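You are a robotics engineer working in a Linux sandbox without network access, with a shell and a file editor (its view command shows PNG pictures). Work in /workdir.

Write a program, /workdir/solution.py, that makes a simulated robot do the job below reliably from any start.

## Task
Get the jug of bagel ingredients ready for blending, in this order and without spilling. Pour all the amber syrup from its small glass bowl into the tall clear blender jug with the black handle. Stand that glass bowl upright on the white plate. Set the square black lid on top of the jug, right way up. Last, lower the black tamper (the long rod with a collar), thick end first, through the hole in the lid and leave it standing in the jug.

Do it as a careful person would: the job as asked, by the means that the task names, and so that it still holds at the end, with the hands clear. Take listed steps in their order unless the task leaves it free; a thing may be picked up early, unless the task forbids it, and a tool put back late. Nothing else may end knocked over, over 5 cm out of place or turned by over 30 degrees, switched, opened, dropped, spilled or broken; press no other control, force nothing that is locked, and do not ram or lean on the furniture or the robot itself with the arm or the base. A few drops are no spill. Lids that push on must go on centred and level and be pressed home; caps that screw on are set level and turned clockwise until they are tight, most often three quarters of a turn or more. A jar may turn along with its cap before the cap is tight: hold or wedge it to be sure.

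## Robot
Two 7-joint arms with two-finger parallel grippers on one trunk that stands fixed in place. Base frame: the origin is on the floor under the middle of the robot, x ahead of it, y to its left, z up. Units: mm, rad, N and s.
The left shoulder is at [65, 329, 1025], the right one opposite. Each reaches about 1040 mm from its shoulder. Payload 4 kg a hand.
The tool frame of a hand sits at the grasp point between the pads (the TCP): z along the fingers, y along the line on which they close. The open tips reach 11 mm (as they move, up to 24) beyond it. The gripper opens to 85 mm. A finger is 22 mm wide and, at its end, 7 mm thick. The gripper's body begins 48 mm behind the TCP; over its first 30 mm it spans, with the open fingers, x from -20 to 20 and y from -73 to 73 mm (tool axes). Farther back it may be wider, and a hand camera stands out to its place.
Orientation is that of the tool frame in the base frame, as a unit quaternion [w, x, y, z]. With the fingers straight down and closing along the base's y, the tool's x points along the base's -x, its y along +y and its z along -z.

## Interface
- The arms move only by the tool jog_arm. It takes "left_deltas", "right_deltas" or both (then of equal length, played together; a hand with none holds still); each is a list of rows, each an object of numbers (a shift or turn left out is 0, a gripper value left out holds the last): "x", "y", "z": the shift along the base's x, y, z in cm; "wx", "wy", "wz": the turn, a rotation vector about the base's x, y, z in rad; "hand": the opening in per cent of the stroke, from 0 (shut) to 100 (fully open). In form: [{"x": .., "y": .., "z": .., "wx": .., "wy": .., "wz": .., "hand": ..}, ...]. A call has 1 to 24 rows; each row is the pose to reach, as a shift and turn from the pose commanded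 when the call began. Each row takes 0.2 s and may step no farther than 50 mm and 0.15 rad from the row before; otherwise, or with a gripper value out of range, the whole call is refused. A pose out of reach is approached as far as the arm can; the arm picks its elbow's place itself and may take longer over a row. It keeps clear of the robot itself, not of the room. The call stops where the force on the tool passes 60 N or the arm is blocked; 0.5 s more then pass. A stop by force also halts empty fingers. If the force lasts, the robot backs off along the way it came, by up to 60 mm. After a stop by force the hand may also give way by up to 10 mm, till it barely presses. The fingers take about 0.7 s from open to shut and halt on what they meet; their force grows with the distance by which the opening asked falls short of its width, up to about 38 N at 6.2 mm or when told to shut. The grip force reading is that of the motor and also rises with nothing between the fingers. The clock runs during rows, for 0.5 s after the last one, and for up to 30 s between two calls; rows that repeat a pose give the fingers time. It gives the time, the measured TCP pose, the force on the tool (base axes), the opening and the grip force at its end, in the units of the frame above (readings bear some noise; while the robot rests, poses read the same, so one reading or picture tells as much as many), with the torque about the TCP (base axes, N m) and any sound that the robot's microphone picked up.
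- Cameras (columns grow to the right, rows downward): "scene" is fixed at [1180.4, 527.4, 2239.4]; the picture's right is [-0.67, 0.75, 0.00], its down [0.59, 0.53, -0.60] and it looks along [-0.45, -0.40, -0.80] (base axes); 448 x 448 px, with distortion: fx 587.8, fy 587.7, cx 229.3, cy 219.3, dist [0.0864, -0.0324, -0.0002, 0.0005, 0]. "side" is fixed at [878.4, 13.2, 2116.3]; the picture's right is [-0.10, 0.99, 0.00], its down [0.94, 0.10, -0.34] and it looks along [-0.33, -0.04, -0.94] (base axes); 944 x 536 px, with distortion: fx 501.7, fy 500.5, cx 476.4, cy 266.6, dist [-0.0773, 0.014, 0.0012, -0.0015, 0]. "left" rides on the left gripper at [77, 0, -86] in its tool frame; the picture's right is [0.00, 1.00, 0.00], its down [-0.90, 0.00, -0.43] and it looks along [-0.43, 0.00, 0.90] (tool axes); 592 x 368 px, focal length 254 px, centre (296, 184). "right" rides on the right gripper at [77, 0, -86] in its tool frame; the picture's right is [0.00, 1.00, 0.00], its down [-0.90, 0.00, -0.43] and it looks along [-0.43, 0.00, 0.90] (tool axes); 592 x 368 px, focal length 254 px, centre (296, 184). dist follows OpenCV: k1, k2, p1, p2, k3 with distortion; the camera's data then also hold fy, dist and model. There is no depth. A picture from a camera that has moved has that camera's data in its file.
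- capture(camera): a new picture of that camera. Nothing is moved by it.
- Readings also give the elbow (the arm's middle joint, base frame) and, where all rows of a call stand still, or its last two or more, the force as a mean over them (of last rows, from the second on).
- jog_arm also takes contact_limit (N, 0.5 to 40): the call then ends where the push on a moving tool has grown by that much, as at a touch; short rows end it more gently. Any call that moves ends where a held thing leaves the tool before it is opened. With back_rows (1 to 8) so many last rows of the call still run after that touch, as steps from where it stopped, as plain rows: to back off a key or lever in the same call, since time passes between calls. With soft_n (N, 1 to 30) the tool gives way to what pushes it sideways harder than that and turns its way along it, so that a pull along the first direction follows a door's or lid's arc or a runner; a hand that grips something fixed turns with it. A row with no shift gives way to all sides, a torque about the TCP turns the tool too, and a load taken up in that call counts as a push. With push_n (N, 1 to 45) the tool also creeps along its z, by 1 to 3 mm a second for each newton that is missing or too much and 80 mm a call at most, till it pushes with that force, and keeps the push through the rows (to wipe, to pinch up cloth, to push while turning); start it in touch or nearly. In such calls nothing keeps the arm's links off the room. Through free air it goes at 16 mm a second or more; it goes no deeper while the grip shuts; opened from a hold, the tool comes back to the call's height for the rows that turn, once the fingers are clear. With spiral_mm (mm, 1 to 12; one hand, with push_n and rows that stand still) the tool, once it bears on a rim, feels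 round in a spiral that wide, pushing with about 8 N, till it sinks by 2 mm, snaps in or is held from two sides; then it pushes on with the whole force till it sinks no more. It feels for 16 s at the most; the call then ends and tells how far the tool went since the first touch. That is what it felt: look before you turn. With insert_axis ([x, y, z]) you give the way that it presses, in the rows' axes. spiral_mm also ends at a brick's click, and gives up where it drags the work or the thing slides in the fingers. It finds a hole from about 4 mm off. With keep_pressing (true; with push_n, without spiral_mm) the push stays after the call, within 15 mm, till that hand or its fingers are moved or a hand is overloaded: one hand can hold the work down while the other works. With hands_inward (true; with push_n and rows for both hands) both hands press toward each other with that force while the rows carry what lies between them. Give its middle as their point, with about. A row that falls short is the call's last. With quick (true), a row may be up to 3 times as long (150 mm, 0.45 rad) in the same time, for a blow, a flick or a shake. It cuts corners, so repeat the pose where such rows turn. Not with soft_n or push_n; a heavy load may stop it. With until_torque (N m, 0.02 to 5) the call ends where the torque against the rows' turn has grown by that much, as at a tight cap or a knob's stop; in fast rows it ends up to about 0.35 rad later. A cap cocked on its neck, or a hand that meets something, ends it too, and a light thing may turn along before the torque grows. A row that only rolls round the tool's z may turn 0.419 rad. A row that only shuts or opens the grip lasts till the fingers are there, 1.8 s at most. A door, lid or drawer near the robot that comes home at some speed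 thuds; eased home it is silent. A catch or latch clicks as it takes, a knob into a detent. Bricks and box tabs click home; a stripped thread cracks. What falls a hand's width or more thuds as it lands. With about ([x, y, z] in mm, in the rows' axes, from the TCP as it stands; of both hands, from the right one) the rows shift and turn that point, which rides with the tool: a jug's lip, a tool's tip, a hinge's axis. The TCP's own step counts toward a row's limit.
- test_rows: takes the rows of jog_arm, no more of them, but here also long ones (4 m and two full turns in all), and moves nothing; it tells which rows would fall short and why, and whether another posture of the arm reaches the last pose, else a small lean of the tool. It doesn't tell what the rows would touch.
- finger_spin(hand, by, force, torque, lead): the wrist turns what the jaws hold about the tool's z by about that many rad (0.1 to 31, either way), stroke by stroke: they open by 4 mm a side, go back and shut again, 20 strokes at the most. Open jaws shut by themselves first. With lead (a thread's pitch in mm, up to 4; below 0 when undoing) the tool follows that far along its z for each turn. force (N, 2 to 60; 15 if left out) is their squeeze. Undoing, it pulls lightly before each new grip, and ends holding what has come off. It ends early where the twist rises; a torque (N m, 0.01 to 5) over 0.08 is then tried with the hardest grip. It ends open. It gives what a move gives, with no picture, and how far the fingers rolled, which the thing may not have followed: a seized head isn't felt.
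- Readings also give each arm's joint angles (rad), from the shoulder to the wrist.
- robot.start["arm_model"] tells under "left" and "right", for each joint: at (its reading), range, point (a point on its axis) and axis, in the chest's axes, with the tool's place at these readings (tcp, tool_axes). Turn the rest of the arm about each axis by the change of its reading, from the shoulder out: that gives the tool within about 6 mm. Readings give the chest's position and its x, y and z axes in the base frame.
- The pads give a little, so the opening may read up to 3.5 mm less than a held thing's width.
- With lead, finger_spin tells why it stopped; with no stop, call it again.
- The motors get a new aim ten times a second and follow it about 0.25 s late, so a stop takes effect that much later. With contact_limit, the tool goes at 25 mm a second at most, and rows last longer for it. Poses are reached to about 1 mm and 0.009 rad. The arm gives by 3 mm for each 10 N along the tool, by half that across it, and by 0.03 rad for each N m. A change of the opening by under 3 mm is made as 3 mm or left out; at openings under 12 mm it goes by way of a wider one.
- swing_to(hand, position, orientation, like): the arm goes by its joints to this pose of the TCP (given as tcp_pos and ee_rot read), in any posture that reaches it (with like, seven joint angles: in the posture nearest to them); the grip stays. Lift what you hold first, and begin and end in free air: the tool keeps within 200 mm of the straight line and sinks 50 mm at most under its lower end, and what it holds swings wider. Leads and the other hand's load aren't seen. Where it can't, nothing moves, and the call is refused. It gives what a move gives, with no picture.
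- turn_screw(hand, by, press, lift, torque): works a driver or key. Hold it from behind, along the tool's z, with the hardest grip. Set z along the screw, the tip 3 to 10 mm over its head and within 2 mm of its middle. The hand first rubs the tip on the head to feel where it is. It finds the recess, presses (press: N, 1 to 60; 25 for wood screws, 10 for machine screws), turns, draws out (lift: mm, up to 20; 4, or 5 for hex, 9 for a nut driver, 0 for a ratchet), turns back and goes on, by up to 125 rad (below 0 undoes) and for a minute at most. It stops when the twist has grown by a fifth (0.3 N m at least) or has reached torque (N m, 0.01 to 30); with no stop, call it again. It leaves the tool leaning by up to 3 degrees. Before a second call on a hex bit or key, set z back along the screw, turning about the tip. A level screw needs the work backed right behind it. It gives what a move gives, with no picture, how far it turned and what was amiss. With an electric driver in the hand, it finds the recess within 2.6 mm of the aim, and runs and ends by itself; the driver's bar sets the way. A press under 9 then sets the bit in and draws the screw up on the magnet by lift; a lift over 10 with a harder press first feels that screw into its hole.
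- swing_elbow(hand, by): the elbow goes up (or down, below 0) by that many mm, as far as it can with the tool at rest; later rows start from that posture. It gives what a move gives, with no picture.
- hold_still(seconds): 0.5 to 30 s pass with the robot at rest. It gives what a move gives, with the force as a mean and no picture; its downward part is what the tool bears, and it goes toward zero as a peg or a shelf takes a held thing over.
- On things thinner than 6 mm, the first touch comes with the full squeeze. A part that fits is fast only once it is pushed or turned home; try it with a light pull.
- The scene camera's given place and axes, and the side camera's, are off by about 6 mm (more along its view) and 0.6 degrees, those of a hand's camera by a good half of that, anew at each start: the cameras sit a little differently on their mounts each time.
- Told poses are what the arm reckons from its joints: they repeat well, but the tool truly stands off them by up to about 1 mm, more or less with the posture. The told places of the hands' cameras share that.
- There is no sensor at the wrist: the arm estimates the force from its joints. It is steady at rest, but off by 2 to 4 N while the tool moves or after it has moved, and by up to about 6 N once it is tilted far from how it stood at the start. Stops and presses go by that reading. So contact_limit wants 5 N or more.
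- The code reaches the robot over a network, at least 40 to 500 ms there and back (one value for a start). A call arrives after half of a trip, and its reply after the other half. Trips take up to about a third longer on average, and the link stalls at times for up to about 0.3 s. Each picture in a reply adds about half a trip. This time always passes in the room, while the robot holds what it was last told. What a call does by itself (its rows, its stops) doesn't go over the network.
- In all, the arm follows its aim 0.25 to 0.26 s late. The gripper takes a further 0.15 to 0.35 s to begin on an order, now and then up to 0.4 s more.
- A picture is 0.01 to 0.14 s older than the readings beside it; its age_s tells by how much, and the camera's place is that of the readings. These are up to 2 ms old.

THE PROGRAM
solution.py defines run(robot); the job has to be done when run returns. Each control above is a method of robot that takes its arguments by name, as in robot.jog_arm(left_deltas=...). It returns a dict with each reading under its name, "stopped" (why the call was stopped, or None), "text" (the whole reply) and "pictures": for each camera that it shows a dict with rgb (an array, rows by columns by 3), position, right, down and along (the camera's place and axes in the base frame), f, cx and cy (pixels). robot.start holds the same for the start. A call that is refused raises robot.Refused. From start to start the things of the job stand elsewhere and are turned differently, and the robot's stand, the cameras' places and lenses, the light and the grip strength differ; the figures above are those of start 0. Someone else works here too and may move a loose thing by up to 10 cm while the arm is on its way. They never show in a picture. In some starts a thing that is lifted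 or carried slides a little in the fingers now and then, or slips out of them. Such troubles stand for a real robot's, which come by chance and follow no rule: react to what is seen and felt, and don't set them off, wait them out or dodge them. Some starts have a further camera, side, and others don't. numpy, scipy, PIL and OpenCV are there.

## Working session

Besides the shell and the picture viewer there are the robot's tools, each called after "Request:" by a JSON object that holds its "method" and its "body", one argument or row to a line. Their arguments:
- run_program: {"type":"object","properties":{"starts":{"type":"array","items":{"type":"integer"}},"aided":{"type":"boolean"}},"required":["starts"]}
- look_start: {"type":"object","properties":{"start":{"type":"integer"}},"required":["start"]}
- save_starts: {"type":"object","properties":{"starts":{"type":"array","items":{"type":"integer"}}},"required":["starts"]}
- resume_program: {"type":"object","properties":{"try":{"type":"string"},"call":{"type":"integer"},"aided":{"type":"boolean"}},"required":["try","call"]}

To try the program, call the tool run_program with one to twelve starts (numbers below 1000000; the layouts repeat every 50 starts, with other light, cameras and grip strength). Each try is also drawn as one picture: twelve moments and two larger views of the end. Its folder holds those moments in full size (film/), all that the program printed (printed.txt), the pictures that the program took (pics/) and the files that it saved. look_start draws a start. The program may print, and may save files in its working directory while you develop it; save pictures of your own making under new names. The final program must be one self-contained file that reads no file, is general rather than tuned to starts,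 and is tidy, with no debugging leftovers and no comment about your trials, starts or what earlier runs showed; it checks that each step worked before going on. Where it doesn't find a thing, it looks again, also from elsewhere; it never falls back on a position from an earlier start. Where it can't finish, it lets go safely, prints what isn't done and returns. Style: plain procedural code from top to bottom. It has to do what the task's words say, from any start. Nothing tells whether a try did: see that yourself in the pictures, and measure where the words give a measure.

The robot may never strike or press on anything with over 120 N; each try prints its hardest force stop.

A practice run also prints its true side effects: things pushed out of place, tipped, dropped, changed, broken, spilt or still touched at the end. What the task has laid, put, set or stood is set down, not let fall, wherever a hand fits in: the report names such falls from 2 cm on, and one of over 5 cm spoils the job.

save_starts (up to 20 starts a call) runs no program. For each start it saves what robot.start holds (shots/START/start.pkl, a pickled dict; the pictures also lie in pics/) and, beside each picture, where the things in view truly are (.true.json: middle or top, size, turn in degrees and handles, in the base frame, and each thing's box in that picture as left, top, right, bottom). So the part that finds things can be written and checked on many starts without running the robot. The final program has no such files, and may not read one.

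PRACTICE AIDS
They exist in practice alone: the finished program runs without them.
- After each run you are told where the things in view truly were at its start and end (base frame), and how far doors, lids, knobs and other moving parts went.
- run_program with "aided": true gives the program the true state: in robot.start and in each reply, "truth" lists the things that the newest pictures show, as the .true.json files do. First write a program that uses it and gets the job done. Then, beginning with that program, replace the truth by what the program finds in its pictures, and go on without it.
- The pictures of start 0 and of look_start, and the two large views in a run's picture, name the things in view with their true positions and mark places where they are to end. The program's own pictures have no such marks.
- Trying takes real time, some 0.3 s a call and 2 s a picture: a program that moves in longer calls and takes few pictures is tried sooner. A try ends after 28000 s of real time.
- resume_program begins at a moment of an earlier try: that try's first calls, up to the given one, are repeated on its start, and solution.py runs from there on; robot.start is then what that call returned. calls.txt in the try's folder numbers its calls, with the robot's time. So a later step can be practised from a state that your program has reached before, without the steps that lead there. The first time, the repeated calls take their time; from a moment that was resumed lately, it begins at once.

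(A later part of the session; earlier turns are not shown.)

```bash
cd /workdir; cat dev/vision.py
```

```text
# ---------------------------------------------------------------- pictures

def project(view, points):
    local = (np.asarray(points, float) - view["pose"][:3, 3]) @ view["pose"][:3, :3]
    return (local[..., :2] / np.maximum(local[..., 2:], 5)) * view["K"].diagonal()[:2] + view["K"][:2, 2]


def onto_level(view, pixels, z):
    """Where the rays through pixels meet the level plane at height z."""
    rays = np.c_[pixels, np.ones(len(pixels))] @ (view["pose"][:3, :3] @ inverse(view["K"])).T
    return view["pose"][:3, 3] + rays * (z - view["pose"][2, 3]) / rays[:, 2:]


def sample(image, pixels):
    maps = np.clip(pixels, -50, 5000).astype(np.float32).reshape(-1, pixels.shape[-2], 2)
    values = cv2.remap(image, maps, None, cv2.INTER_LINEAR)
    return values.reshape(pixels.shape[:-1] + image.shape[2:])


def cover(view, points, grow):
    """Marks the pixels of a convex body, and some around them, as not free."""
    ahead = (points - view["pose"][:3, 3]) @ view["pose"][:3, 2] > 15
    if ahead.sum() >= 3:
        hull = cv2.convexHull(np.rint(project(view, points[ahead])).astype(np.int32))
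        cv2.fillConvexPoly(view["free"], hull, 0)
        cv2.polylines(view["free"], [hull], True, 0, 2 * grow)


def gripper_bodies(gap):
    """Convex bodies, in the tool frame, that cover the fingers and the palm."""
    tip = 24.5 - 13.5 * (gap / 85) ** 2.4
    bodies = [np.r_[block((-22, 22), (-45, 45), (-48,)), block((-36, 36), (-45, 45), (-100,))]]
    for side in (1, -1):
        inner = side * gap / 2
        root = block((-15, 15), (inner, inner + side * 24), (tip - 40,))
        bodies.append(np.r_[block((-11, 11), (inner, inner + side * 8), (tip,)), root])
        bodies.append(np.r_[root, block((-20, 20), (side * 8, side * 70), (-70,)),
                            block((-15, 15), (side * (64 + gap / 8),), (-45,))])
    return bodies


def hide_robot(view):
    """Marks the parts of a view that the robot covers."""
    for hand in SIDE:
        for body in gripper_bodies(finger_gap(hand)):
            cover(view, apply(tool_pose(hand), body), 3)
        if hand != view["camera"]:
            centres, radii = arm_balls(hand, joints(hand)[None])
            for centre, radius in list(zip(centres[0], radii))[:-5]:
                cover(view, ball(centre, radius), 2)


def hide_others(view, name, pose=None):
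    """A copy of a view that leaves out where other things cover a thing or blend with it."""
    view = dict(view, free=view["free"].copy())
    eye = view["pose"][:2, 3]
    for other, place in WORLD.items():
        place = held_pose() if other == HELD.get("name") else place
        if other != name and SHAPES[other]["look"] == "dark":
            for body in SHAPES[other]["bodies"]:
                cover(view, apply(place, body), 2)
        if other == "jug" != name and (pose is None or pose[2, 3] < COUNTER + 150
                                       and np.linalg.norm(place[:2, 3] - eye) < np.linalg.norm(pose[:2, 3] - eye)):
            cover(view, apply(place, JUG_GLASS), 1)
        if other == "bowl" != name and other == HELD.get("name"):
            cover(view, apply(place, stack([(25, 0), (BOWL_RADIUS, 30), (BOWL_RADIUS, BOWL_HEIGHT)])), 2)
    return view


def add_colours(view):
    """Adds maps of how dark, white and amber each pixel is, as compared with the worktop."""
    x, y = np.meshgrid(np.arange(540, 900, 20), np.arange(-500, 500, 20))
    pixels = project(view, np.stack([x, y, np.full_like(x, COUNTER)], axis=-1))
    clear = sample(view["free"], pixels) > 0
    smooth = cv2.medianBlur(view["rgb"], 3).astype(np.float32)
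    colours = sample(cv2.blur(smooth, (7, 7)), pixels)[clear] if clear.sum() > 30 else smooth[view["free"] > 0]
    lit = colours[colours.mean(axis=1) >= 0.6 * np.percentile(colours.mean(axis=1), 80)]
    tint = np.maximum(np.median(lit, axis=0), 60)
    red, green, blue = np.moveaxis(smooth / tint, 2, 0)
    grey, hue = (red + green + blue) / 3, (green - blue) / np.maximum(red - blue, 0.05)
    view["shade"] = tint.mean()
    view["dark"] = np.clip((0.72 - grey) / 0.2, 0, 1)
    view["white"] = np.clip((np.minimum(red, blue) - 1.1) / 0.15, 0, 1)
    view["amber"] = np.clip((red - blue - 0.25) / 0.3, 0, 1) * np.clip(2 - np.abs(hue - 0.61) / 0.08, 0, 1)


def remounted(view, error):
    return dict(view, pose=view["pose"] @ shift(error[:3]) @ turn(error[3:]))


def make_view(camera, picture):
    """A picture without distortion, with its camera's pose, its colour maps and its free parts."""
    rgb = np.ascontiguousarray(picture["rgb"])
    K = np.array([[picture["f"], 0, picture["cx"]], [0, picture.get("fy", picture["f"]), picture["cy"]], [0, 0, 1]])
    if "dist" in picture:
        rgb = cv2.undistort(rgb, K, np.array(picture["dist"], float))
    pose = shift(picture["position"])
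    pose[:3, :3] = Rotation.from_matrix(np.array([picture[k] for k in ("right", "down", "along")]).T).as_matrix()
    view = {"camera": camera, "rgb": rgb, "K": K, "pose": pose, "free": rgb.any(axis=2).astype(np.uint8),
            "grey": cv2.GaussianBlur(rgb.astype(np.float32).mean(axis=2), (0, 0), 0.6)}
    view = remounted(view, STATE["mount"].get(camera, np.zeros(6)))
    hide_robot(view)
    add_colours(view)
    return view


def look(camera):
    return make_view(camera, order("capture", camera=camera)["pictures"][camera])


# ---------------------------------------------------------------- hand camera calibration

def worktop_matches(first, second):
    """Pixel pairs of two views that show the same spots of the speckled worktop."""
    cell, half, reach = 1.5, 12, 14
    x, y = np.meshgrid(np.arange(380, 1000, cell), np.arange(-800, 800, cell), indexing="ij")
    grid = np.stack([x, y, np.full_like(x, COUNTER)], axis=-1)
    tops, seen = [], np.ones(x.shape, np.uint8)
    for view in (first, second):
        pixels = project(view, grid)
        tops.append(sample(view["grey"], pixels))
        seen &= sample(view["free"], pixels) & (np.linalg.norm(grid - view["pose"][:3, 3], axis=-1) < 600)
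    seen = cv2.erode(seen, np.ones((37, 37), np.uint8), borderValue=0)
    pairs, wide = [], half + reach
    for i, j in wide + 14 * np.argwhere(seen[wide:-wide:14, wide:-wide:14]):
        patch = tops[0][i - half:i + half + 1, j - half:j + half + 1]
        score = cv2.matchTemplate(tops[1][i - wide:i + wide + 1, j - wide:j + wide + 1], patch, cv2.TM_CCOEFF_NORMED)
        r, c = np.unravel_index(score.argmax(), score.shape)
        if score[r, c] < 0.6 or min(r, c) == 0 or max(r, c) == 2 * reach:
            continue
        down, across = score[r - 1:r + 2, c], score[r, c - 1:c + 2]
        sharp = np.array([2 * s[1] - s[0] - s[2] for s in (down, across)])
        if sharp.min() > 0.04:
            moved = np.array([r, c]) - reach + np.array([s[2] - s[0] for s in (down, across)]) / (2 * sharp)
            pairs.append(np.r_[project(first, grid[i, j]), project(second, grid[i, j] + cell * np.r_[moved, 0])])
    return np.array(pairs).reshape(-1, 4)


def fit_mount(views):
    """The error of a hand camera's mount that makes its views of the worktop agree."""
    def corrected(mount):
        return [remounted(view, mount) for view in views]

    def misfit(mount):
        now = corrected(mount)
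        gaps = np.concatenate([onto_level(now[i], pairs[:, :2], COUNTER) - onto_level(now[j], pairs[:, 2:], COUNTER)
                               for i, j, pairs in matches])
        return np.r_[gaps[:, :2].ravel(), mount[:3] / 8, mount[3:] / 0.004]

    mount = np.zeros(6)
    for _ in range(2):
        now = corrected(mount)
        matches = [(i, j, worktop_matches(now[i], now[j])) for i in range(len(now)) for j in range(i)]
        result = least_squares(misfit, mount, loss="cauchy", f_scale=0.6, x_scale=[1] * 3 + [0.003] * 3)
        mount = result.x
    return mount, np.count_nonzero(np.abs(result.fun) < 0.8) // 2


# ---------------------------------------------------------------- fitting outlines

def outline(view, pose, shape):
    """Points of a shape that lie on its visible outline, and their outward normals in the view."""
    hulls, points, normals, owner = [], [], [], []
    for k, body in enumerate(shape["bodies"] + ([shape["screen"]] if "screen" in shape else [])):
        pixels = project(view, apply(pose, body))
        corners = cv2.convexHull(pixels.astype(np.float32), returnPoints=False)[:, 0]
        if len(corners) < 3:
            continue
        corners = np.r_[corners, corners[0]]
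        edges = np.diff(pixels[corners], axis=0)
        outward = unit(np.c_[edges[:, 1], -edges[:, 0]])
        hulls.append((k, outward, (outward * pixels[corners[:-1]]).sum(axis=1)))
        if k < len(shape["bodies"]):
            run = np.r_[0, np.cumsum(np.linalg.norm(edges, axis=1))]
            spots = np.arange(1, run[-1], max(2.5, run[-1] / 120))
            points.append(np.stack([np.interp(spots, run, body[corners, i]) for i in range(3)], axis=1))
            normals.append(outward[np.searchsorted(run, spots) - 1])
            owner.append(np.full(len(spots), k))
    if not points:
        return np.zeros((0, 3)), np.zeros((0, 2))
    points, normals, owner = (np.concatenate(a) for a in (points, normals, owner))
    beside = project(view, apply(pose, points)) + 1.5 * normals
    in_front = points[:, :2] @ unit(apply(inverse(pose), view["pose"][:3, 3])[:2]) > 50
    keep = np.ones(len(points), bool)
    for k, outward, offsets in hulls:
        spared = in_front if k >= len(shape["bodies"]) else owner == k
        keep &= spared | ((beside @ outward.T - offsets).max(axis=1) > 0)
    return points[keep], normals[keep]


def rim_line(view, pose, shape):
    """Points of a shape's round rim and their outward normals in the view."""
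    pixels = project(view, apply(pose, shape["rim"]))
    along = unit(np.roll(pixels, -1, axis=0) - np.roll(pixels, 1, axis=0) + 1e-9)
    normals = np.c_[along[:, 1], -along[:, 0]]
    normals *= np.sign((normals * (pixels - pixels.mean(axis=0))).sum())
    return shape["rim"], normals


def edge_offsets(view, pixels, normals, reach, look, scale):
    """How far along its normal each pixel is from the edge sought, and whether there is one."""
    pad = 7
    steps = np.arange(-reach - pad, reach + pad + 1)
    spots = pixels[:, None] + steps[:, None] * normals[:, None]
    along = (normals @ [[0, 1], [-1, 0]])[:, None]
    shades = np.mean([sample(view["grey"], spots + s * along) for s in (-1.5, 0, 1.5)], axis=0) / view["shade"]

    def mean_over(first, last):
        span = 2 * reach + 1
        return np.mean([shades[:, pad + k:pad + k + span] for k in range(first, last + 1)], axis=0)

    if look == "dark":
        inner, outer = mean_over(-4, -1), mean_over(1, 3)
        broad = np.minimum(outer - inner, 0.45) - 1.5 * np.maximum(np.maximum(inner, mean_over(-7, -4)) - 0.55, 0)
        sharp, least = mean_over(1, 1) - mean_over(-1, -1), 0.12
    elif look == "white":
        broad = mean_over(-4, -1) - mean_over(1, 3) - 2 * np.abs(mean_over(-7, -5) - mean_over(-4, -2))
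        sharp, least = mean_over(-1, -1) - mean_over(1, 1), 0.06
    else:
        w = int(np.clip(round(3.5 * scale), 2, 6))
        broad = mean_over(-(w // 4), w // 4) - np.maximum(mean_over(-w - 1, -w), mean_over(w, w + 1))
        sharp, least = mean_over(-(w // 3), w // 3) - mean_over(-w, -w) / 2 - mean_over(w, w) / 2, 0.04
    rows = np.arange(len(pixels))
    best = (broad - 0.04 * np.abs(steps[pad:-pad]) / reach).argmax(axis=1)
    near = np.clip(best[:, None] + np.arange(-2, 3), 0, 2 * reach)
    weights = np.maximum(sharp[rows[:, None], near], 0) ** 3 + 1e-9
    return (weights * near).sum(axis=1) / weights.sum(axis=1) - reach, broad[rows, best] > least


def measure(view, pose, shape, reach):
    """Outline points of a shape, their normals, the offsets to the edges seen and which were seen."""
    points, normals = (rim_line if "rim" in shape else outline)(view, pose, shape)
    ahead = (apply(pose, points) - view["pose"][:3, 3]) @ view["pose"][:3, 2]
    pixels = project(view, apply(pose, points))
    keep = (ahead > 20) & (sample(view["free"], pixels + 1.5 * normals) > 0) if len(points) else ahead > 20
    if not keep.any():
        return points[keep], normals[keep], np.zeros(0), np.zeros(0, bool)
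    scale = view["K"][0, 0] / np.median(ahead[keep])
    steps = int(np.clip(round(reach * scale), 3, 40))
    return (points[keep], normals[keep],
            *edge_offsets(view, pixels[keep], normals[keep], steps, shape["look"], scale))


def fit_pose(views, pose, shape, spread, reach=12):
    """Moves a shape onto its edges in the views, within spread (mm and rad, in its own frame).

    Gives the pose and the share of the visible outline that then lies on an edge."""
    start, spread, change = pose, np.array(spread, float), np.zeros(6)
    pivot = shift(shape["pivot"])

    def posed(change):
        return start @ pivot @ shift(change[:3] * spread[:3]) @ turn(change[3:] * spread[3:]) @ inverse(pivot)

    for span in np.maximum(reach * np.array([1, 1, 0.7, 0.5, 0.3, 0.2, 0.1]), 2.5):
        slopes, offsets = [], []
        for view in views:
            points, normals, offset, seen = measure(view, pose, shape, span)
            pixels = project(view, apply(pose, points[seen]))
            moved = [project(view, apply(posed(change + d), points[seen])) - pixels for d in 1e-3 * np.eye(6)]
            slopes.append((np.array(moved) * normals[seen]).sum(axis=-1).T / 1e-3)
            offsets.append(offset[seen])
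        slopes, offsets, step = np.concatenate(slopes), np.concatenate(offsets), np.zeros(6)
        if len(offsets) < 12:
            return start, 0.0
        for _ in range(8):
            left = offsets - slopes @ step
            width = max(1.5 * np.median(np.abs(left)), 0.6)
            weighted = slopes.T * (0.3 / (width ** 2 + left ** 2))
            step = np.linalg.solve(weighted @ slopes + np.eye(6), weighted @ offsets - change)
        change = change + step
        pose = posed(change)
    hits = [seen & (np.abs(offset) < 1.5) for _, _, offset, seen in (measure(v, pose, shape, 2.5) for v in views)]
    hits = np.concatenate(hits)
    return pose, hits.sum() / max(len(hits), 40)


# ---------------------------------------------------------------- searching the worktop

def search(views, shape, low, high, count=4):
    """The likeliest poses, with their scores, of a shape that rests between two corners (x, y)."""
    cell, step = 150, 10
    offsets = block(*[np.arange(step / 2 - cell / 2, cell / 2, step)] * 2, [0])
    cells = block(*[np.arange(a + cell / 2, b + cell / 2, cell) for a, b in zip(low, high)], [COUNTER])
    size = np.abs(np.concatenate([apply(shape["rest"], body) for body in shape["bodies"]])).max(axis=0)
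    found = []
    for centre in cells:
        space = centre + block(*[np.linspace(-1, 1, 15) * (cell / 2 + 30)] * 2, [min(size[2], 25)])
        seeing = [view for view in views if sample(view["free"], project(view, space)).any()]
        if not any(np.sum(sample(view[shape["look"]], project(view, space)) > 0.5) > 2 for view in seeing):
            continue
        for yaw in shape["yaws"]:
            pose = shift(centre) @ turn(yaw * Z) @ shape["rest"]
            total, weight = np.zeros((2, len(offsets)))
            for view in seeing:
                points, normals = outline(view, pose, shape)
                depth = (centre - view["pose"][:3, 3]) @ view["pose"][:3, 2]
                if len(points) < 5 or depth < 60:
                    continue
                pick = np.linspace(0, len(points) - 1, 48).astype(int)
                pixels = project(view, apply(pose, points[pick]) + offsets[:, None])
                across = normals[pick] * max(2, 8 * view["K"][0, 0] / depth)
                free = sample(view["free"], pixels)
                inner, outer = (sample(view[shape["look"]], pixels + s * across) for s in (-1, 1))
                total += (free * inner * (1 - 0.8 * outer)).mean(axis=1)
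                weight += free.mean(axis=1)
            score = total / (weight + 0.3)
            found.append((score.max(), shift(offsets[score.argmax()]) @ pose))
    best = []
    for score, pose in sorted(found, key=lambda entry: -entry[0]):
        if len(best) < count and all(np.abs(apply(pose, size) - apply(other, size)).max() > 45 for _, other in best):
            best.append((score, pose))
    return best
```

```bash
cd /workdir; cat dev/job.py
```

```text
# ---------------------------------------------------------------- keeping track of the things

SURE, LIKELY = 0.8, 0.5  # shares of a thing's outline that lie on edges
EASY_POSTURE = [-0.3, -0.27, 0.05, 1.6, -0.55, 1.35, 0.9]


def recognise(name, views, corners):
    """Searches a part of the worktop for a thing. Gives the best fitting pose and its share."""
    shape = SHAPES[name]
    fits = [(None, 0.0)]
    for score, guess in search([hide_others(view, name) for view in views], shape, *corners):
        if score > 0.1 and fits[-1][1] < SURE:
            fits.append(fit_pose([hide_others(view, name, guess) for view in views], guess, shape, shape["resting"]))
            debug("  candidate", name, round(score, 2), fits[-1][0][:3, 3], round(fits[-1][1], 2))
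    return max(fits, key=lambda fit: fit[1])


def around(pose, name):
    """Corners of the part of the worktop to which a thing may have been moved from a pose."""
    centre = (pose @ inverse(SHAPES[name]["rest"]))[:2, 3]
    return centre - 150, centre + 150


def locate(name, views):
    """Brings the pose of a thing on the worktop up to date. Tells whether the views show it."""
    shape, before = SHAPES[name], WORLD[name]
    pose, share = fit_pose([hide_others(view, name, before) for view in views], before, shape, shape["resting"])
    if share < SURE:
        other, other_share = recognise(name, views, around(before, name))
        if other_share > share + 0.05:
            pose, share = other, other_share
    report("locate", name, pose, share, views)
    if share >= LIKELY:
        WORLD[name] = pose
    return share >= LIKELY


def viewpoints(point, distance, yaws, pitches):
    """Goals from which the hand camera sees a point a little beyond the fingers."""
    goals = []
    for yaw in yaws:
        for pitch in pitches:
            T = aimed(point, yaw, pitch)
            sight = T[:3, :3] @ [-np.sin(0.3), 0, np.cos(0.3)]
            goals.append([shift(-distance * sight - T[:3, :3] @ CAMERA_AT) @ T])
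    return goals


def overlook(hand):
    """Takes an empty hand to where it sees its half of the worktop, in a posture far from all joint ends."""
    side = SIDE[hand]
    goals = [[aimed([420 - 40 * k, (310 + 40 * k) * side, 1280], -0.5 * side, 0.75)] for k in range(3)]
    travel(hand, goals, opening=85, surcharge=lambda index, q: 3 * index)
    if np.abs(joints(hand) - EASY_POSTURE).max() > 0.9:
        try:
            order("swing_to", hand=hand, position=STATE["reply"][hand + "_tcp_pos"],
                  orientation=STATE["reply"][hand + "_ee_rot"], like=EASY_POSTURE)
            debug("swung", hand, joints(hand))
        except STATE["robot"].Refused:
            pass


def watch(hand, height, pitch):
    """Takes an empty hand to where it sees the jug from its side, with a given height in mid view."""
    yaws = -SIDE[hand] * np.array([0.5, 0.8, 1.1, 1.4])
    goals = viewpoints(apply(WORLD["jug"], height * Z), 380, yaws, [pitch, pitch + 0.15])
    if finger_gap(hand) < 80 or min(apart(tool_pose(hand), goal[0]) for goal in goals) > 25:
        travel(hand, goals, opening=85, surcharge=lambda index, q: 1.5 * (3 - index // 2) + index % 2)


def find(name, views=None):
    """Searches the whole worktop for a thing: from above, then wherever the fixed cameras suggest."""
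    empty = [hand for hand in SIDE if hand != HELD.get("hand")]
    if views is None:
        for hand in empty:
            overlook(hand)
        views = [look(hand) for hand in SIDE]
    pose, share = recognise(name, views, WORKTOP)
    for camera in [camera for camera in STATE["robot"].start["pictures"] if camera not in SIDE]:
        if share >= LIKELY:
            break
        for _, guess in search([hide_others(look(camera), name)], SHAPES[name], *WORKTOP, count=3):
            spot = (guess @ inverse(SHAPES[name]["rest"]))[:3, 3]
            hand = max(empty, key=lambda hand: SIDE[hand] * spot[1])
            yaws = bearing(spot - shoulder(hand)) + np.array([-0.5, 0, 0.5])
            try:
                travel(hand, viewpoints(spot, 480, yaws, [0.75, 1.0]))
            except Slipped:
                raise
            except Stuck:
                continue
            pose, share = recognise(name, [look(hand)], around(guess, name))
            if share >= LIKELY:
                break
    if share < LIKELY:
        raise Stuck("the %s is nowhere to be seen" % name)
    report("find", name, pose, share, views)
    WORLD[name] = pose


def stayed(name, views, tolerance):
    """Looks for a thing till it is found. Tells whether it is still where it was taken to be."""
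    before = WORLD[name]
    if not locate(name, views):
        find(name)
        return False
    return apart(before, WORLD[name]) <= tolerance


def fit_loose(name, views, guesses):
    """Fits a thing that is off the worktop from one guess after another. Gives the best pose and its share."""
    shape, fits = SHAPES[name], []
    views = [hide_others(view, name, guesses[0]) for view in views]
    for guess in guesses:
        fits.append(fit_pose(views, guess, shape, shape["loose"]))
        if fits[-1][1] >= SURE:
            break
    pose, share = max(fits, key=lambda fit: fit[1])
    pose, share = fits[0] if share < fits[0][1] + 0.08 else (pose, share)
    report("loose", name, pose, share, views)
    return pose, share


def see_grip(views):
    """Measures how the held thing sits in the fingers. Tells whether the views show it."""
    tool = tool_pose(HELD["hand"])
    slides = [np.eye(4)] + [turn(angle * Y) for angle in (0.2, -0.2, 0.4, -0.4)] + [shift(14 * v) for v in (X, -X, Z)]
    pose, share = fit_loose(HELD["name"], views, [tool @ slide @ HELD["grip"] for slide in slides])
    if share >= LIKELY:
        HELD["grip"] = inverse(tool) @ pose
    return share >= LIKELY


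def survey():
    """Calibrates each hand camera on the worktop and finds all the things."""
    last = []
    for hand, side in SIDE.items():
        views = [make_view(hand, STATE["robot"].start["pictures"][hand])]
        stations = [[[aimed([440, 345 * side, 1160], 0, 0.3) @ turn(roll * Z)] for roll in (-1.5, 1.5)],
                    [[aimed([430, 345 * side, 1130], 0, 0.65)]]]
        for goals in stations:
            travel(hand, goals, opening=85)
            views.append(look(hand))
        overlook(hand)
        views.append(look(hand))
        mount, matches = fit_mount(views)
        debug("mount", hand, mount[:3], np.degrees(mount[3:]), matches)
        if matches < 60:
            raise Stuck("the %s camera cannot be calibrated on the worktop" % hand)
        STATE["mount"][hand] = mount
        last.append(remounted(views[-1], mount))
    for name in SHAPES:
        find(name, last)


# ---------------------------------------------------------------- picking up and setting down

def lift_clear(hand):
    """Lifts the held thing, and takes it away from the jug where that stands close by."""
    balls = load_balls(HELD["name"], held_pose())
    gaps = [room_left(ball[None, :3], ball[3], posts_of("jug")) for ball in balls]
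    away = unit((balls[np.argmin(gaps), :3] - WORLD["jug"][:3, 3]) * [1, 1, 0] + 1e-6)
    aside = np.clip(35 - min(gaps), 0, 70) if held_pose()[2, 3] < COUNTER + 150 else 0
    start = tool_pose(hand)
    follow(hand, [raised(start, 12), shift(aside * away) @ raised(start, 25), shift(aside * away) @ raised(start, 60)], 0.3)


def pick_up(hand, name, grasps, opening, next_poses=None):
    """Takes a thing by one of the grasps: pairs of a turn that leaves it alike and a tool pose in its frame.

    Of next_poses, to which it may be carried afterwards, at least one must then be in reach."""
    def carrying_cost(index, q):
        spin, grasp = grasps[index]
        start = raised(WORLD[name] @ spin @ grasp, 60)
        q, _ = solve(hand, q[None], start[None], 6)
        goals = [[pose @ grasp] for pose in next_poses]
        return plan(hand, start, q[0], goals, obstacles([name]), load_balls(name, inverse(grasp)))[1].min()

    for _ in range(6):
        on_worktop = WORLD[name][2, 3] < COUNTER + 150
        goals = [[backed(WORLD[name] @ spin @ grasp, back) for back in (110, 75, 40, 15)] for spin, grasp in grasps]
        skip = [name] if on_worktop else [name, "jug"]
        spin, grasp = grasps[travel(hand, goals, skip, opening=opening, surcharge=next_poses and carrying_cost)]
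        if on_worktop:
            if not stayed(name, [look(hand)], 20):
                continue
            follow(hand, [backed(WORLD[name] @ spin @ grasp, 55)], 0.5)
            if not stayed(name, [look(hand)], 6):
                follow(hand, [backed(tool_pose(hand), 50)], 0.5)
                continue
        target = WORLD[name] @ spin @ grasp
        follow(hand, [backed(target, 40)], 0.4)
        for _ in range(2):
            if apart(tool_pose(hand), target) > 3:
                follow(hand, [target], 0.1, contact_limit=7)
        if apart(tool_pose(hand), target) < 6 and set_fingers(hand, 0) > SHAPES[name]["width"]:
            HELD.update(hand=hand, name=name, grip=inverse(tool_pose(hand)) @ WORLD[name] @ spin)
            debug("gripped", name, finger_gap(hand), STATE["reply"][hand + "_finger_force"])
            lift_clear(hand)
            return
        set_fingers(hand, opening)
        follow(hand, [backed(target, 100)], 0.4)
    raise Stuck("the %s cannot be gripped" % name)


def lower(hand, height, slack):
    """Lowers the held thing till it touches. Tells whether its origin got to within slack above height."""
    for _ in range(2):
        above = held_pose()[2, 3] - height
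        follow(hand, [raised(tool_pose(hand), -above - 8)], 0.11 if above > 50 else 0.05, contact_limit=6)
        debug("lowered", held_pose()[2, 3] - height, STATE["reply"][hand + "_force"])
        if held_pose()[2, 3] - height < slack:
            return True
        if STATE["reply"][hand + "_force"][2] > 4:
            break
    return False


def release(hand, opening, back=90):
    """Opens the fingers and draws them away from the thing."""
    WORLD[HELD["name"]] = held_pose()
    HELD.clear()
    set_fingers(hand, opening)
    follow(hand, [backed(tool_pose(hand), back)], 0.4)


def hand_for(name):
    if HELD.get("name") == name:
        return HELD["hand"]
    return "left" if apply(WORLD[name], SHAPES[name]["pivot"])[1] > 0 else "right"


# ---------------------------------------------------------------- the bowl

BOWL_OPENING = 32
# Tilts of the bowl in degrees, each with the place of its lip: beside and above the middle of the jug's mouth.
POUR = [(8, 36, 72), (22, 18, 66), (40, -2, 56), (60, -8, 44), (80, -8, 36), (100, -8, 34), (118, -8, 38)]


def hold_bowl():
    """Pinches the bowl's wall, with the pads leaning as it does. Gives the hand."""
    hand = hand_for("bowl")
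    if not HELD:
        wall = shift([0, -39.5 * SIDE[hand], 47])
        grasp = wall @ turn(0.11 * SIDE[hand] * X) @ aimed([-5, 0, 5], 0, 0.75)
        pick_up(hand, "bowl", [(turn(yaw * SIDE[hand] * Z), grasp) for yaw in np.arange(-1.8, 1.0, 0.3)], BOWL_OPENING)
        see_grip([look(hand)])
    return hand


def pouring_path(hand, yaw):
    """Tool poses that tip the held bowl about its lip, over the middle of the jug."""
    side = SIDE[hand]
    mouth = shift(apply(WORLD["jug"], JUG_HEIGHT * Z)) @ turn(yaw * Z)
    return [tool_for(mouth @ shift([0, side * beside, above]) @ turn(-side * np.radians(tilt) * X)
                     @ shift([0, -side * BOWL_RADIUS, -BOWL_HEIGHT])) for tilt, beside, above in POUR]


def syrup_left(view):
    """The share of the held bowl's bottom that looks amber."""
    pixels = project(view, apply(held_pose(), np.concatenate([ring(radius, 6) for radius in (4, 9, 14, 19)])))
    return sample(view["amber"], pixels)[sample(view["free"], pixels) > 0].sum() / len(pixels)


def over_plate(hand):
    """Brings the held bowl level over the plate. Gives its pose to be, in the plate's frame, and a view."""
    for _ in range(4):
        towards = bearing(WORLD["plate"][:3, 3] - shoulder(hand))
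        spots = [0 * X] + [-26 * heading(towards + angle) for angle in (0, 1.6, -1.6)]
        stands = [shift(spot + PLATE_FLOOR * Z) @ turn(yaw * Z) for spot in spots
                  for yaw in towards + np.arange(-0.9, 1.3, 0.3)]
        goals = [[tool_for(raised(WORLD["plate"] @ stand, height)) for height in (100, 60, 25)] for stand in stands]
        stand = stands[travel(hand, goals, ["plate"], 0.6, surcharge=lambda index, q: 8 * stands[index][:2, 3].any())]
        view = look(hand)
        see_grip([view])
        if stayed("plate", [view], 30):
            return stand, view
    raise Stuck("the plate does not stay in place")


def pour_syrup():
    watch(OTHER[hand_for("bowl")], 210, 1.3)
    hand = hold_bowl()
    for _ in range(5):
        watch(OTHER[hand], 210, 1.3)
        if not stayed("jug", [look(OTHER[hand])], 40):
            continue
        yaws = bearing(WORLD["jug"][:3, 3] - shoulder(hand)) + np.arange(-0.75, 0.8, 0.15)
        yaw = yaws[travel(hand, [pouring_path(hand, yaw) for yaw in yaws], pace=0.5)]
        see_grip([look(hand)])
        if not stayed("jug", [look(OTHER[hand])], 25):
            continue
        path = pouring_path(hand, yaw)
        follow(hand, path[:2], 0.3)
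        if not stayed("jug", [look(OTHER[hand])], 12):
            follow(hand, path[:1], 0.3)
            continue
        follow(hand, path[2:], 0.3)
        order("hold_still", seconds=25)
        feel_grip()
        snapshot(hand)
        reached = np.argmin([apart(tool_pose(hand), T) for T in path])
        follow(hand, path[reached::-1], 0.5)
        left = syrup_left(over_plate(hand)[1])
        debug("syrup left", left)
        if left < 0.15:
            return
    raise Stuck("the bowl does not run empty")


def stand_bowl():
    hand = hold_bowl()
    for _ in range(4):
        stand, _ = over_plate(hand)
        follow(hand, [tool_for(raised(WORLD["plate"] @ stand, 35))], 0.4)
        view = look(hand)
        see_grip([view])
        if not stayed("plate", [view], 15):
            continue
        stand = WORLD["plate"] @ stand
        follow(hand, [tool_for(raised(stand, 14))], 0.2)
        if lower(hand, stand[2, 3], 8):
            release(hand, BOWL_OPENING)
            snapshot(hand)
            return
        follow(hand, [raised(tool_pose(hand), 60)], 0.4)
    raise Stuck("the bowl does not come to rest on the plate")


# ---------------------------------------------------------------- the lid

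LID_OPENING = 60


def lid_seats():
    return [WORLD["jug"] @ shift((JUG_HEIGHT - LID_SINKS) * Z) @ CORNERWISE @ turn(k * np.pi / 2 * Z) for k in range(4)]


def lid_is_seated():
    """Looks at the lid on the jug with both hand cameras. Tells whether it sits in the rim."""
    views = [look(hand) for hand in SIDE]
    pose, share = fit_loose("lid", views, [WORLD["lid"], raised(WORLD["lid"], 12)])
    if share < LIKELY:
        find("lid")
        return False
    WORLD["lid"] = pose
    stayed("jug", views, 0)
    offset = min((inverse(seat) @ pose for seat in lid_seats()), key=lambda T: apart(T, np.eye(4)))
    debug("lid seat", offset[:3, 3], np.degrees(turn_vector(offset)))
    return np.linalg.norm(offset[:2, 3]) < 9 and offset[2, 3] < 4 and tilt_of(offset) < 0.11


def seat_lid(hand):
    """Lowers the held lid into the jug's rim, measuring both afresh until they are in line."""
    for _ in range(6):
        watch(OTHER[hand], 250, 1.3)
        if not stayed("jug", [look(OTHER[hand])], 40):
            continue
        k = travel(hand, [[tool_for(raised(seat, 42))] for seat in lid_seats()], pace=0.6)
        for height in (22, 22, 22, None):
            views = [look(camera) for camera in SIDE]
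            if not see_grip(views) or not stayed("jug", views, 20):
                break
            seat = lid_seats()[k]
            level = held_pose()[2, 3] - seat[2, 3]
            debug("lid off", (inverse(seat) @ held_pose())[:3, 3], np.degrees(turn_vector(inverse(seat) @ held_pose())))
            if height is None or level < 30 and apart(held_pose(), raised(seat, level)) < 3.5:
                follow(hand, [tool_for(raised(seat, level))], 0.2)
                if lower(hand, seat[2, 3], 6):
                    return
                break
            follow(hand, [tool_for(raised(seat, max(level, height + 8))), tool_for(raised(seat, height))], 0.25)
        follow(hand, [raised(tool_pose(hand), 25)], 0.3)
    raise Stuck("the lid does not go into the rim")


def fit_lid():
    hand = hand_for("lid")
    grasps = [(turn(half * Z), aimed([4.5 - 10 * pitch, 43 * side, LID_HEIGHT - 18 + 25 * pitch], 0, pitch))
              for half in (0, np.pi) for side in (1, -1) for pitch in (0.45, 0.6, 0.75)]
    for _ in range(3):
        watch(OTHER[hand], 250, 1.3)
        pick_up(hand, "lid", grasps, LID_OPENING, [raised(seat, 42) for seat in lid_seats()])
        seat_lid(hand)
        release(hand, LID_OPENING)
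        if lid_is_seated():
            return
    raise Stuck("the lid does not sit in the rim")


# ---------------------------------------------------------------- the tamper

TAMPER_OPENING = 62


def tamper_stands(hand):
    """Upright poses of the tamper with its tip in the middle of the lid's hole, level with the top."""
    hole = apply(WORLD["lid"], LID_HEIGHT * Z)
    return [shift(hole) @ turn(yaw * Z) for yaw in bearing(hole - shoulder(hand)) + np.arange(-0.6, 0.7, 0.3)]


def lid_stayed(views, tolerance):
    """Measures the lid on the jug, which may have been moved with it. Tells whether it is where it was."""
    before = WORLD["lid"]
    pose, share = fit_loose("lid", views, [before])
    if share < SURE:
        on_jug = inverse(WORLD["jug"]) @ before
        WORLD.pop("lid")
        stayed("jug", views, 0)
        pose, share = max((pose, share), fit_loose("lid", views, [WORLD["jug"] @ on_jug]), key=lambda fit: fit[1])
        pose = pose if share >= LIKELY else WORLD["jug"] @ on_jug
    WORLD["lid"] = pose
    if apart(before, pose) > 8:
        WORLD["jug"] = WORLD["jug"] if share < SURE else pose @ inverse(before) @ WORLD["jug"]
    return share >= LIKELY and apart(before, pose) <= tolerance


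def insert_tamper():
    hand = hand_for("tamper")
    watch(OTHER[hand], 340, 1.5)
    grasp = aimed(224 * Z, 0, np.pi / 2 - 0.4)
    spins = [turn(angle * Z) for angle in np.arange(0, 2 * np.pi, 0.2)]
    pick_up(hand, "tamper", [(spin, grasp) for spin in spins if (WORLD["tamper"] @ spin @ grasp)[2, 2] < -0.72],
            TAMPER_OPENING)
    follow(hand, [raised(tool_pose(hand), 40)], 0.4)
    see_grip([look(hand)])
    spots = block((480, 560, 640), SIDE[hand] * np.array([300, 400]), (COUNTER + 130, COUNTER + 250))
    travel(hand, [[tool_for(shift(spot) @ turn(yaw * Z))] for spot in spots for yaw in (-0.5, 0, 0.5)], pace=0.5)
    see_grip([look(hand)])
    for _ in range(6):
        watch(OTHER[hand], 340, 1.5)
        if not lid_stayed([look(OTHER[hand])], 40):
            continue
        goals = [[tool_for(raised(stand, 35))] for stand in tamper_stands(hand)]
        k = travel(hand, goals, pace=0.6)
        for height in (12, 12, 12, None):
            views = [look(camera) for camera in SIDE]
            if not see_grip(views) or not lid_stayed(views, 20):
                break
            stand = tamper_stands(hand)[k]
            level = held_pose()[2, 3] - stand[2, 3]
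            debug("tamper off", (inverse(stand) @ held_pose())[:3, 3], np.degrees(turn_vector(inverse(stand) @ held_pose())))
            if height is None or level < 22 and apart(held_pose(), raised(stand, level)) < 4:
                follow(hand, [tool_for(raised(stand, level))], 0.2)
                if lower(hand, stand[2, 3] - COLLAR_AT, 10):
                    release(hand, TAMPER_OPENING + 8, 100)
                    views = [look(camera) for camera in SIDE]
                    pose, share = fit_loose("tamper", views, [WORLD["tamper"]])
                    return
                break
            follow(hand, [tool_for(raised(stand, max(level, height + 8))), tool_for(raised(stand, height))], 0.25)
        follow(hand, [raised(tool_pose(hand), max(WORLD["lid"][2, 3] + LID_HEIGHT + 35 - held_pose()[2, 3], 0))], 0.3)
    raise Stuck("the tamper does not go through the lid")


# ---------------------------------------------------------------- the job

def recover():
    """Finds a thing that has slipped out of the fingers."""
    hand, name = HELD["hand"], HELD["name"]
    HELD.clear()
    WORLD.pop(name)
    set_fingers(hand, 60)
    follow(hand, [raised(tool_pose(hand), 40)], 0.4)
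    find(name)


def let_go():
    """Sets a held thing back where it was picked up."""
    if HELD:
        hand, name = HELD["hand"], HELD["name"]
        place = WORLD[name]
        travel(hand, [[tool_for(raised(place @ turn(angle * Z), 50))] for angle in np.arange(0, 6.2, np.pi / 8)], pace=0.5)
        if lower(hand, place[2, 3], 15):
            release(hand, finger_gap(hand) + 22)


def run(robot):
    STATE.update(robot=robot, reply=robot.start, mount={}, arm={hand: arm_model(robot.start, hand) for hand in SIDE})
    WORLD.clear()
    HELD.clear()
    steps = [(survey, "finding the things"), (pour_syrup, "pouring the syrup"),
             (stand_bowl, "standing the bowl on the plate"), (fit_lid, "setting the lid on the jug"),
             (insert_tamper, "lowering the tamper through the lid")]
    slips = 0
    try:
        while steps:
            try:
                debug("==", steps[0][1])
                steps[0][0]()
                steps.pop(0)
            except Slipped as slip:
                debug("SLIP", slip)
                slips += 1
                if slips > 6:
                    HELD.clear()
                    raise
                recover()
        print("Done.")
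    except (Stuck, robot.Refused) as trouble:
        print("Not done: %s (%s)." % (", ".join(words for _, words in steps), trouble))
        try:
            let_go()
        except (Stuck, robot.Refused) as trouble:
            print("The thing in hand could not be set down (%s)." % trouble)
```

```bash
cd /workdir; cat dev/dbg.py; echo ------; cat dev/lab.py; echo ------; cat dev/mock.py; echo -----; cat dev/mk.sh; cat show.py mont.py; ls runs; python3 -c "
import json;print(json.dumps(json.load(open('shots/0/pics/000_left.true.json')) if 0 else '',indent=0))"; ls shots/0 shots/0/pics
```

```text
import pickle as _pk
np.set_printoptions(precision=2, suppress=True, linewidth=170)
LOG = []
_F = open("dbg.txt", "w")
def debug(*a):
    print("%6.1f" % STATE["reply"]["time_s"], *a, file=_F, flush=True)
def truth(name):
    for t in (LOG[-1]["truth"] or []):
        if t["name"].endswith(name): return t
def snap(cam, tag):
    r = order("capture", camera=cam)
    LOG.append(dict(tag=tag, cam=cam, pic=r["pictures"][cam], tool={h: tool_pose(h) for h in SIDE}, gap={h: finger_gap(h) for h in SIDE}, truth=r.get("truth"), q={h: joints(h) for h in SIDE}, t=STATE["reply"]["time_s"]))
    return r
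def dump():
    _pk.dump(LOG, open("log.pkl", "wb"))
def state(h, name=None):
    r = STATE["reply"]; t = truth(name) if name else None
    debug(h, r[h+"_tcp_pos"], "F", r[h+"_force"], "gap", r[h+"_finger_gap"], r[h+"_finger_force"], (t["centre"], t["yaw"], t["tilt"]) if t else "", LOG[-1]["tag"])

_order = order
def order(name, **a):
    r = _order(name, **a)
    odd = [l[:160] for l in r["text"].split("\n") if not l.startswith(("left_", "right_", "time_s", "chest", "left joints allow", "right joints allow"))] if name != "capture" else []
    if odd: debug("   >>", name, odd)
    return r
------
import sys,pickle,glob,os
sys.path.insert(0,'/workdir')
from mont import mont
COUNTER=910.0
for f in ('motion','shapes','vision'): exec(open('/workdir/dev/%s.py'%f).read())
np.set_printoptions(precision=2,suppress=True,linewidth=170)
_s=pickle.load(open('/workdir/shots/2/start.pkl','rb'))
STATE['arm']={h:arm_model(_s,h) for h in SIDE}; STATE['reply']=_s
HOME={h:joints(h) for h in SIDE}; HOMET={h:tool_pose(h) for h in SIDE}
def mk(pic,cam,tools,gaps,mount=np.zeros(6),q=None):
    tools={**HOMET,**tools}; gaps={'left':85,'right':85,**gaps}
    if q is None:
        q={}
        for h in SIDE:
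            qq=HOME[h][None]
            for T in sweep(h,HOMET[h],tools[h],[],8): qq,_=solve(h,qq,T[None],3)
            q[h]=qq[0]
    return add_colours(hide_robot(make_view(pic,mount),cam,tools,gaps,q))
def oldviews(run,mounts=None):
    V=pickle.load(open(glob.glob('/workdir/runs/%03d_*/views.pkl'%run)[0],'rb')); out=[]
    for tag,h,pic,(p,R),tr in V:
        T=shift(p); T[:3,:3]=R
        v=mk(pic,h,{h:T},{},mounts[h] if mounts else np.zeros(6)); v.update(cam=h,tag=tag,truth=tr); out.append(v)
    return out
def overlay(view,pose,shape,sc=2,crop=True,reach=4):
    im=view['rgb'][...,::-1].copy(); im[view['free']==0]=im[view['free']==0]*0.7+np.array([60,0,0])
    im=cv2.resize(im,None,fx=sc,fy=sc,interpolation=cv2.INTER_CUBIC)
    P,N,off,seen=measure(view,pose,shape,reach); px=project(view,apply(pose,P))
    for p,o,s in zip(px,off,seen):
        cv2.circle(im,tuple(np.rint((p+.5)*sc-.5).astype(int)),1,(0,255,0) if s and abs(o)<1.5 else (0,0,255),-1)
    if crop and len(px):
        lo=np.maximum((px.min(0)-15)*sc,0).astype(int); hi=((px.max(0)+15)*sc).astype(int); im=im[lo[1]:hi[1],lo[0]:hi[0]]
        f=crop/max(im.shape[:2]) if crop is not True else 1
        im=cv2.resize(im,None,fx=f,fy=f,interpolation=cv2.INTER_AREA)
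    return im
import json
def truth_poses(things):
    W={}
    for t in things:
        n=t['name'].split()[-1]
        if 'size' not in t or n not in ('jug','lid','tamper','bowl','plate'): continue
        c=np.array(t['centre']); yaw=np.radians(t['yaw'])
        if n=='jug': yaw-=np.radians(135); c=c-25*heading(yaw)
        if n=='tamper':
            u=unit([0.0,-1,0.125]); T=shift(c-147.5*u); T[:3,:3]=np.c_[X,np.cross(u,X),u]; W[n]=T
        else: W[n]=shift([c[0],c[1],t['foot_top_z'][0]])@turn(yaw*Z)
    return W
def shot(i):
    s=pickle.load(open(f'/workdir/shots/{i}/start.pkl','rb')); th=[]
    for f in glob.glob(f'/workdir/shots/{i}/pics/*.true.json'): th+=json.load(open(f))['things']
    STATE['arm']={h:arm_model(s,h) for h in SIDE}; STATE['reply']=s
    V={c:add_colours(hide_robot(make_view(p),c,{h:tool_pose(h) for h in SIDE},{h:85 for h in SIDE},{h:joints(h) for h in SIDE})) for c,p in s['pictures'].items()}
    return V,truth_poses(th)

def perr(n,T,W):
    d=(T[:3,3]-W[n][:3,3])
    if n=='tamper': a=np.arccos(min(1,T[:3,2]@W[n][:3,2])); d=apply(T,[0,0,147.5])-apply(W[n],[0,0,147.5])
    elif n=='lid': a=wrap(2*(yaw_of(T)-yaw_of(W[n])))/2
    elif n=='jug': a=wrap(yaw_of(T)-yaw_of(W[n]))
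    else: a=0
    return np.linalg.norm(d),abs(np.degrees(a))
def loadrun(d,recal=False):
    L=pickle.load(open(d+'/log.pkl','rb'))
    i=int(d.split('start')[1])%50
    if os.path.exists(f'/workdir/shots/{i}'): STATE['arm']={h:arm_model(pickle.load(open(f'/workdir/shots/{i}/start.pkl','rb')),h) for h in SIDE}
    f=lambda e,m: dict(mk(e['pic'],e['cam'],e['tool'],e['gap'],m,e.get('q')),cam=e['cam'],tag=e['tag'],truth=e['truth'],tool=e['tool'],gap=e['gap'])
    c='/workdir/v/M_'+os.path.basename(d)+'.pkl'
    if recal or not os.path.exists(c):
        M={h:fit_mount([f(e,np.zeros(6)) for e in L if e['cam']==h and e['tag'] in('cal','survey')][:4]) for h in SIDE}
        pickle.dump(M,open(c,'wb'))
    M=pickle.load(open(c,'rb'))
    return [f(e,M[e['cam']][0] if e['cam'] in M else np.zeros(6)) for e in L],M
------
import sys,pickle,glob,json,time
def debug(*a):
    if VERB: print(*a)
    if a[0]=='travel': COSTS.append(a[3])
    if a[0]=='short': COSTS.append(-1)
def report(*a): pass
def snapshot(*a): pass
for f in ('motion','vision','job'): exec(open('/workdir/dev/%s.py'%f).read())
np.set_printoptions(precision=2,suppress=True,linewidth=170)
src=open('/workdir/dev/lab.py').read(); exec(src[src.index('def truth_poses'):src.index('def shot')])
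class Robot:
    class Refused(Exception): pass
    def __init__(s,i):
        s.start=pickle.load(open(f'/workdir/shots/{i}/start.pkl','rb')); s.r={k:v for k,v in s.start.items() if k!='pictures'}; s.r['stopped']=None; s.t=0; s.margin=9
    def hold_still(s,seconds): return dict(s.r)
    def jog_arm(s,contact_limit=None,**a):
        for k,rows in a.items():
            h=k.split('_')[0]; T0=tool_pose(h); q=joints(h)[None]; assert len(rows)<=24; prev=T0
            for r in rows:
                T=turn([r.get(c,0) for c in('wx','wy','wz')])@T0; T[:3,3]=T0[:3,3]+[10*r.get(c,0) for c in 'xyz']
                assert np.linalg.norm(T[:3,3]-prev[:3,3])<=50 and np.linalg.norm(turn_vector(T@inverse(prev)))<=0.15; prev=T
                q,miss=solve(h,q,T[None],4); s.t+=0.2
                lo,hi=STATE['arm'][h]['range'].T; m=np.minimum(q-lo,hi-q)[0]; s.margin=min(s.margin,m.min()); s.at=(len(COSTS)-6,int(m.argmin()+1)) if m.min()==s.margin else s.at
                if 'hand' in r: s.r[h+'_finger_gap']=r['hand']*0.85 or 30
            T=forward(h,q)[0][0]; x,y,z,w=Rotation.from_matrix(T[:3,:3]).as_quat()
            s.r.update({h+'_tcp_pos':T[:3,3],h+'_ee_rot':[w,x,y,z],h+'_joint angles':q[0]})
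        return dict(s.r)
    def swing_to(s,hand,position,orientation,like):
        T=shift(position); w,x,y,z=orientation; T[:3,:3]=Rotation.from_quat([x,y,z,w]).as_matrix()
        q,_=solve(hand,np.array(like)[None],T[None],12); s.r.update({hand+'_tcp_pos':position,hand+'_ee_rot':orientation,hand+'_joint angles':q[0]}); return dict(s.r)
def look(c): return {}
def make_view(*a): return {}
def remounted(*a): return {}
def fit_mount(v): return np.zeros(6),999
def find(n,v=None): WORLD[n]=TRUE[n]
def locate(n,v): return True
def fit_loose(n,v,g): return g[0],1.0
def syrup_left(v): return 0
def bowl_stands(*a): return True
VERB=len(sys.argv)>3
_plan=plan
def plan(hand,start,q,goals,posts,load=None):
    w,c,qq=_plan(hand,start,q,goals,posts,load)
    if VERB and c.min()>=100 and len(goals)!=4:
        lo,hi=STATE['arm'][hand]['range'].T; others,orad=arm_balls(OTHER[hand],joints(OTHER[hand])[None])
        print({n:T[:3,3] for n,T in WORLD.items()},start[:3,3])
        for way,goal,cc in zip(w,goals,c):
            p=q[None]; o=[]
            for k,T in enumerate([*way,*goal[1:]]):
                p,miss=solve(hand,p,T[None],4); ce,ra=arm_balls(hand,p,load); m=np.minimum(p-lo,hi-p)[0]
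                g=[room_left(ce,ra,posts[j:j+1])[0] for j in range(len(posts))]; b=(np.linalg.norm(ce[:,4:,None]-others[0,4:],axis=-1)-orad[4:]-ra[4:,None]).min()-30
                if miss>4 or min(g)<6 or b<6 or m.min()<0.03: o.append('%d:%s'%(k,'j%d'%(m.argmin()+1) if m.min()<0.03 else 'miss' if miss>4 else 'arm' if b<6 else 'post%d(%.0f)'%(np.argmin(g),min(g))))
            print('  ',round(cc),o[:7])
    return w,c,qq
for i in eval(sys.argv[1]):
    th=[]
    for f in glob.glob(f'/workdir/shots/{i%40}/pics/*.true.json'): th+=json.load(open(f))['things']
    TRUE=truth_poses(th); COSTS=[]; rng=np.random.default_rng(i)
    TRUE['tamper']=shift(apply(TRUE['tamper'],147.5*Z)*[1,1,0]+910*Z)@turn(-1.55*Z)@SHAPES['tamper']['rest']
    TRUE['bowl']=shift(TRUE['bowl'][:3,3])
    if i>=40:
        TRUE['jug']=TRUE['jug']@turn(rng.uniform(0,7)*Z); TRUE['lid']=TRUE['lid']@turn(rng.uniform(0,7)*Z)
    if i>=80:
        while True:
            n=rng.choice(list(TRUE)); T=shift(rng.uniform(50,100)*heading(rng.uniform(0,7)))@TRUE[n]
            R={'jug':105,'lid':90,'bowl':45,'plate':100,'tamper':60}; c=lambda m,T: apply(T,SHAPES[m]['pivot'])[:2]
            if c(n,T)[0]>TRUE['plate'][0,3]-310 and all(np.linalg.norm(c(n,T)-c(m,TRUE[m]))>R[n]+R[m] for m in TRUE if m!=n): break
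        TRUE[n]=T; print('(%s)'%n,end='')
    r=Robot(i%40); t=time.time(); print(i,end=' '); run(r); print('   %.0fs sim %.0f margin %.2f@%s'%(time.time()-t,r.t,r.margin,'%d:j%d'%r.at),' '.join('%.0f'%c for c in COSTS),flush=True)
-----
export OMP_NUM_THREADS=1 OPENBLAS_NUM_THREADS=1; (python dev/mock.py "range(0,160,2)" > /tmp/o1 2>&1 & python dev/mock.py "range(1,160,2)" > /tmp/o2 2>&1; wait); cat /tmp/o1 /tmp/o2 | paste - - | sed 's/  */ /g; s/ 2 2 1 2 2 1//; s/Not done: //; s/, .*(/ (/' | cut -c1-150 | awk '!/Done.*margin 0.[2-9]/ && !/Done.*margin 0.1[0-9]/'; grep -c Done /tmp/o1 /tmp/o2
import pickle,sys,cv2,glob,re
from mont import mont
d=sorted(glob.glob('runs/%03d_*'%int(sys.argv[1])))[0]
L=pickle.load(open(d+'/log.pkl','rb'))
pat=sys.argv[2]; cols=int(sys.argv[3]); sc=float(sys.argv[4])
ims=[]
for i,e in enumerate(L):
    n='%s:%s'%(e['cam'][0],e['tag'])
    if re.search(pat,n) or str(i) in pat.split(','):
        im=e['pic']['rgb'][...,::-1].copy()
        if len(sys.argv)>5:
            x0,y0,x1,y1=map(int,sys.argv[5].split(',')); im=im[y0:y1,x0:x1].copy()
        im=cv2.resize(im,None,fx=sc,fy=sc,interpolation=cv2.INTER_AREA if sc<1 else cv2.INTER_CUBIC)
        cv2.putText(im,'%d %s'%(i,n),(3,14),0,.5,(0,0,255),1); ims.append(im)
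mont(ims,'v/a.png',cols)
import cv2,sys,numpy as np
def mont(files,out,cols,scale=1.0):
    ims=[cv2.imread(f) if isinstance(f,str) else f for f in files]
    ims=[cv2.resize(i,None,fx=scale,fy=scale,interpolation=cv2.INTER_AREA if scale<1 else cv2.INTER_CUBIC) for i in ims]
    h=max(i.shape[0] for i in ims);w=max(i.shape[1] for i in ims)
    rows=(len(ims)+cols-1)//cols
    M=np.zeros((rows*h,cols*w,3),np.uint8)
    for k,i in enumerate(ims):
        M[k//cols*h:k//cols*h+i.shape[0],k%cols*w:k%cols*w+i.shape[1]]=i
    cv2.imwrite(out,M)
if __name__=='__main__':
    mont(sys.argv[4:],sys.argv[1],int(sys.argv[2]),float(sys.argv[3]))
003_start2
004_start2
005_start2
006_start2
007_start2
008_start2
009_start0
009_start1
009_start10
009_start12
009_start3
009_start5
009_start6
009_start7
010_start1
010_start12
010_start15
010_start19
010_start23
010_start30
010_start34
010_start8
""
shots/0:
pics
start.pkl

shots/0/pics:
000_left.json
000_left.png
000_left.true.json
000_right.json
000_right.png
000_right.true.json
000_scene.json
000_scene.png
000_scene.true.json
000_side.json
000_side.png
000_side.true.json
```

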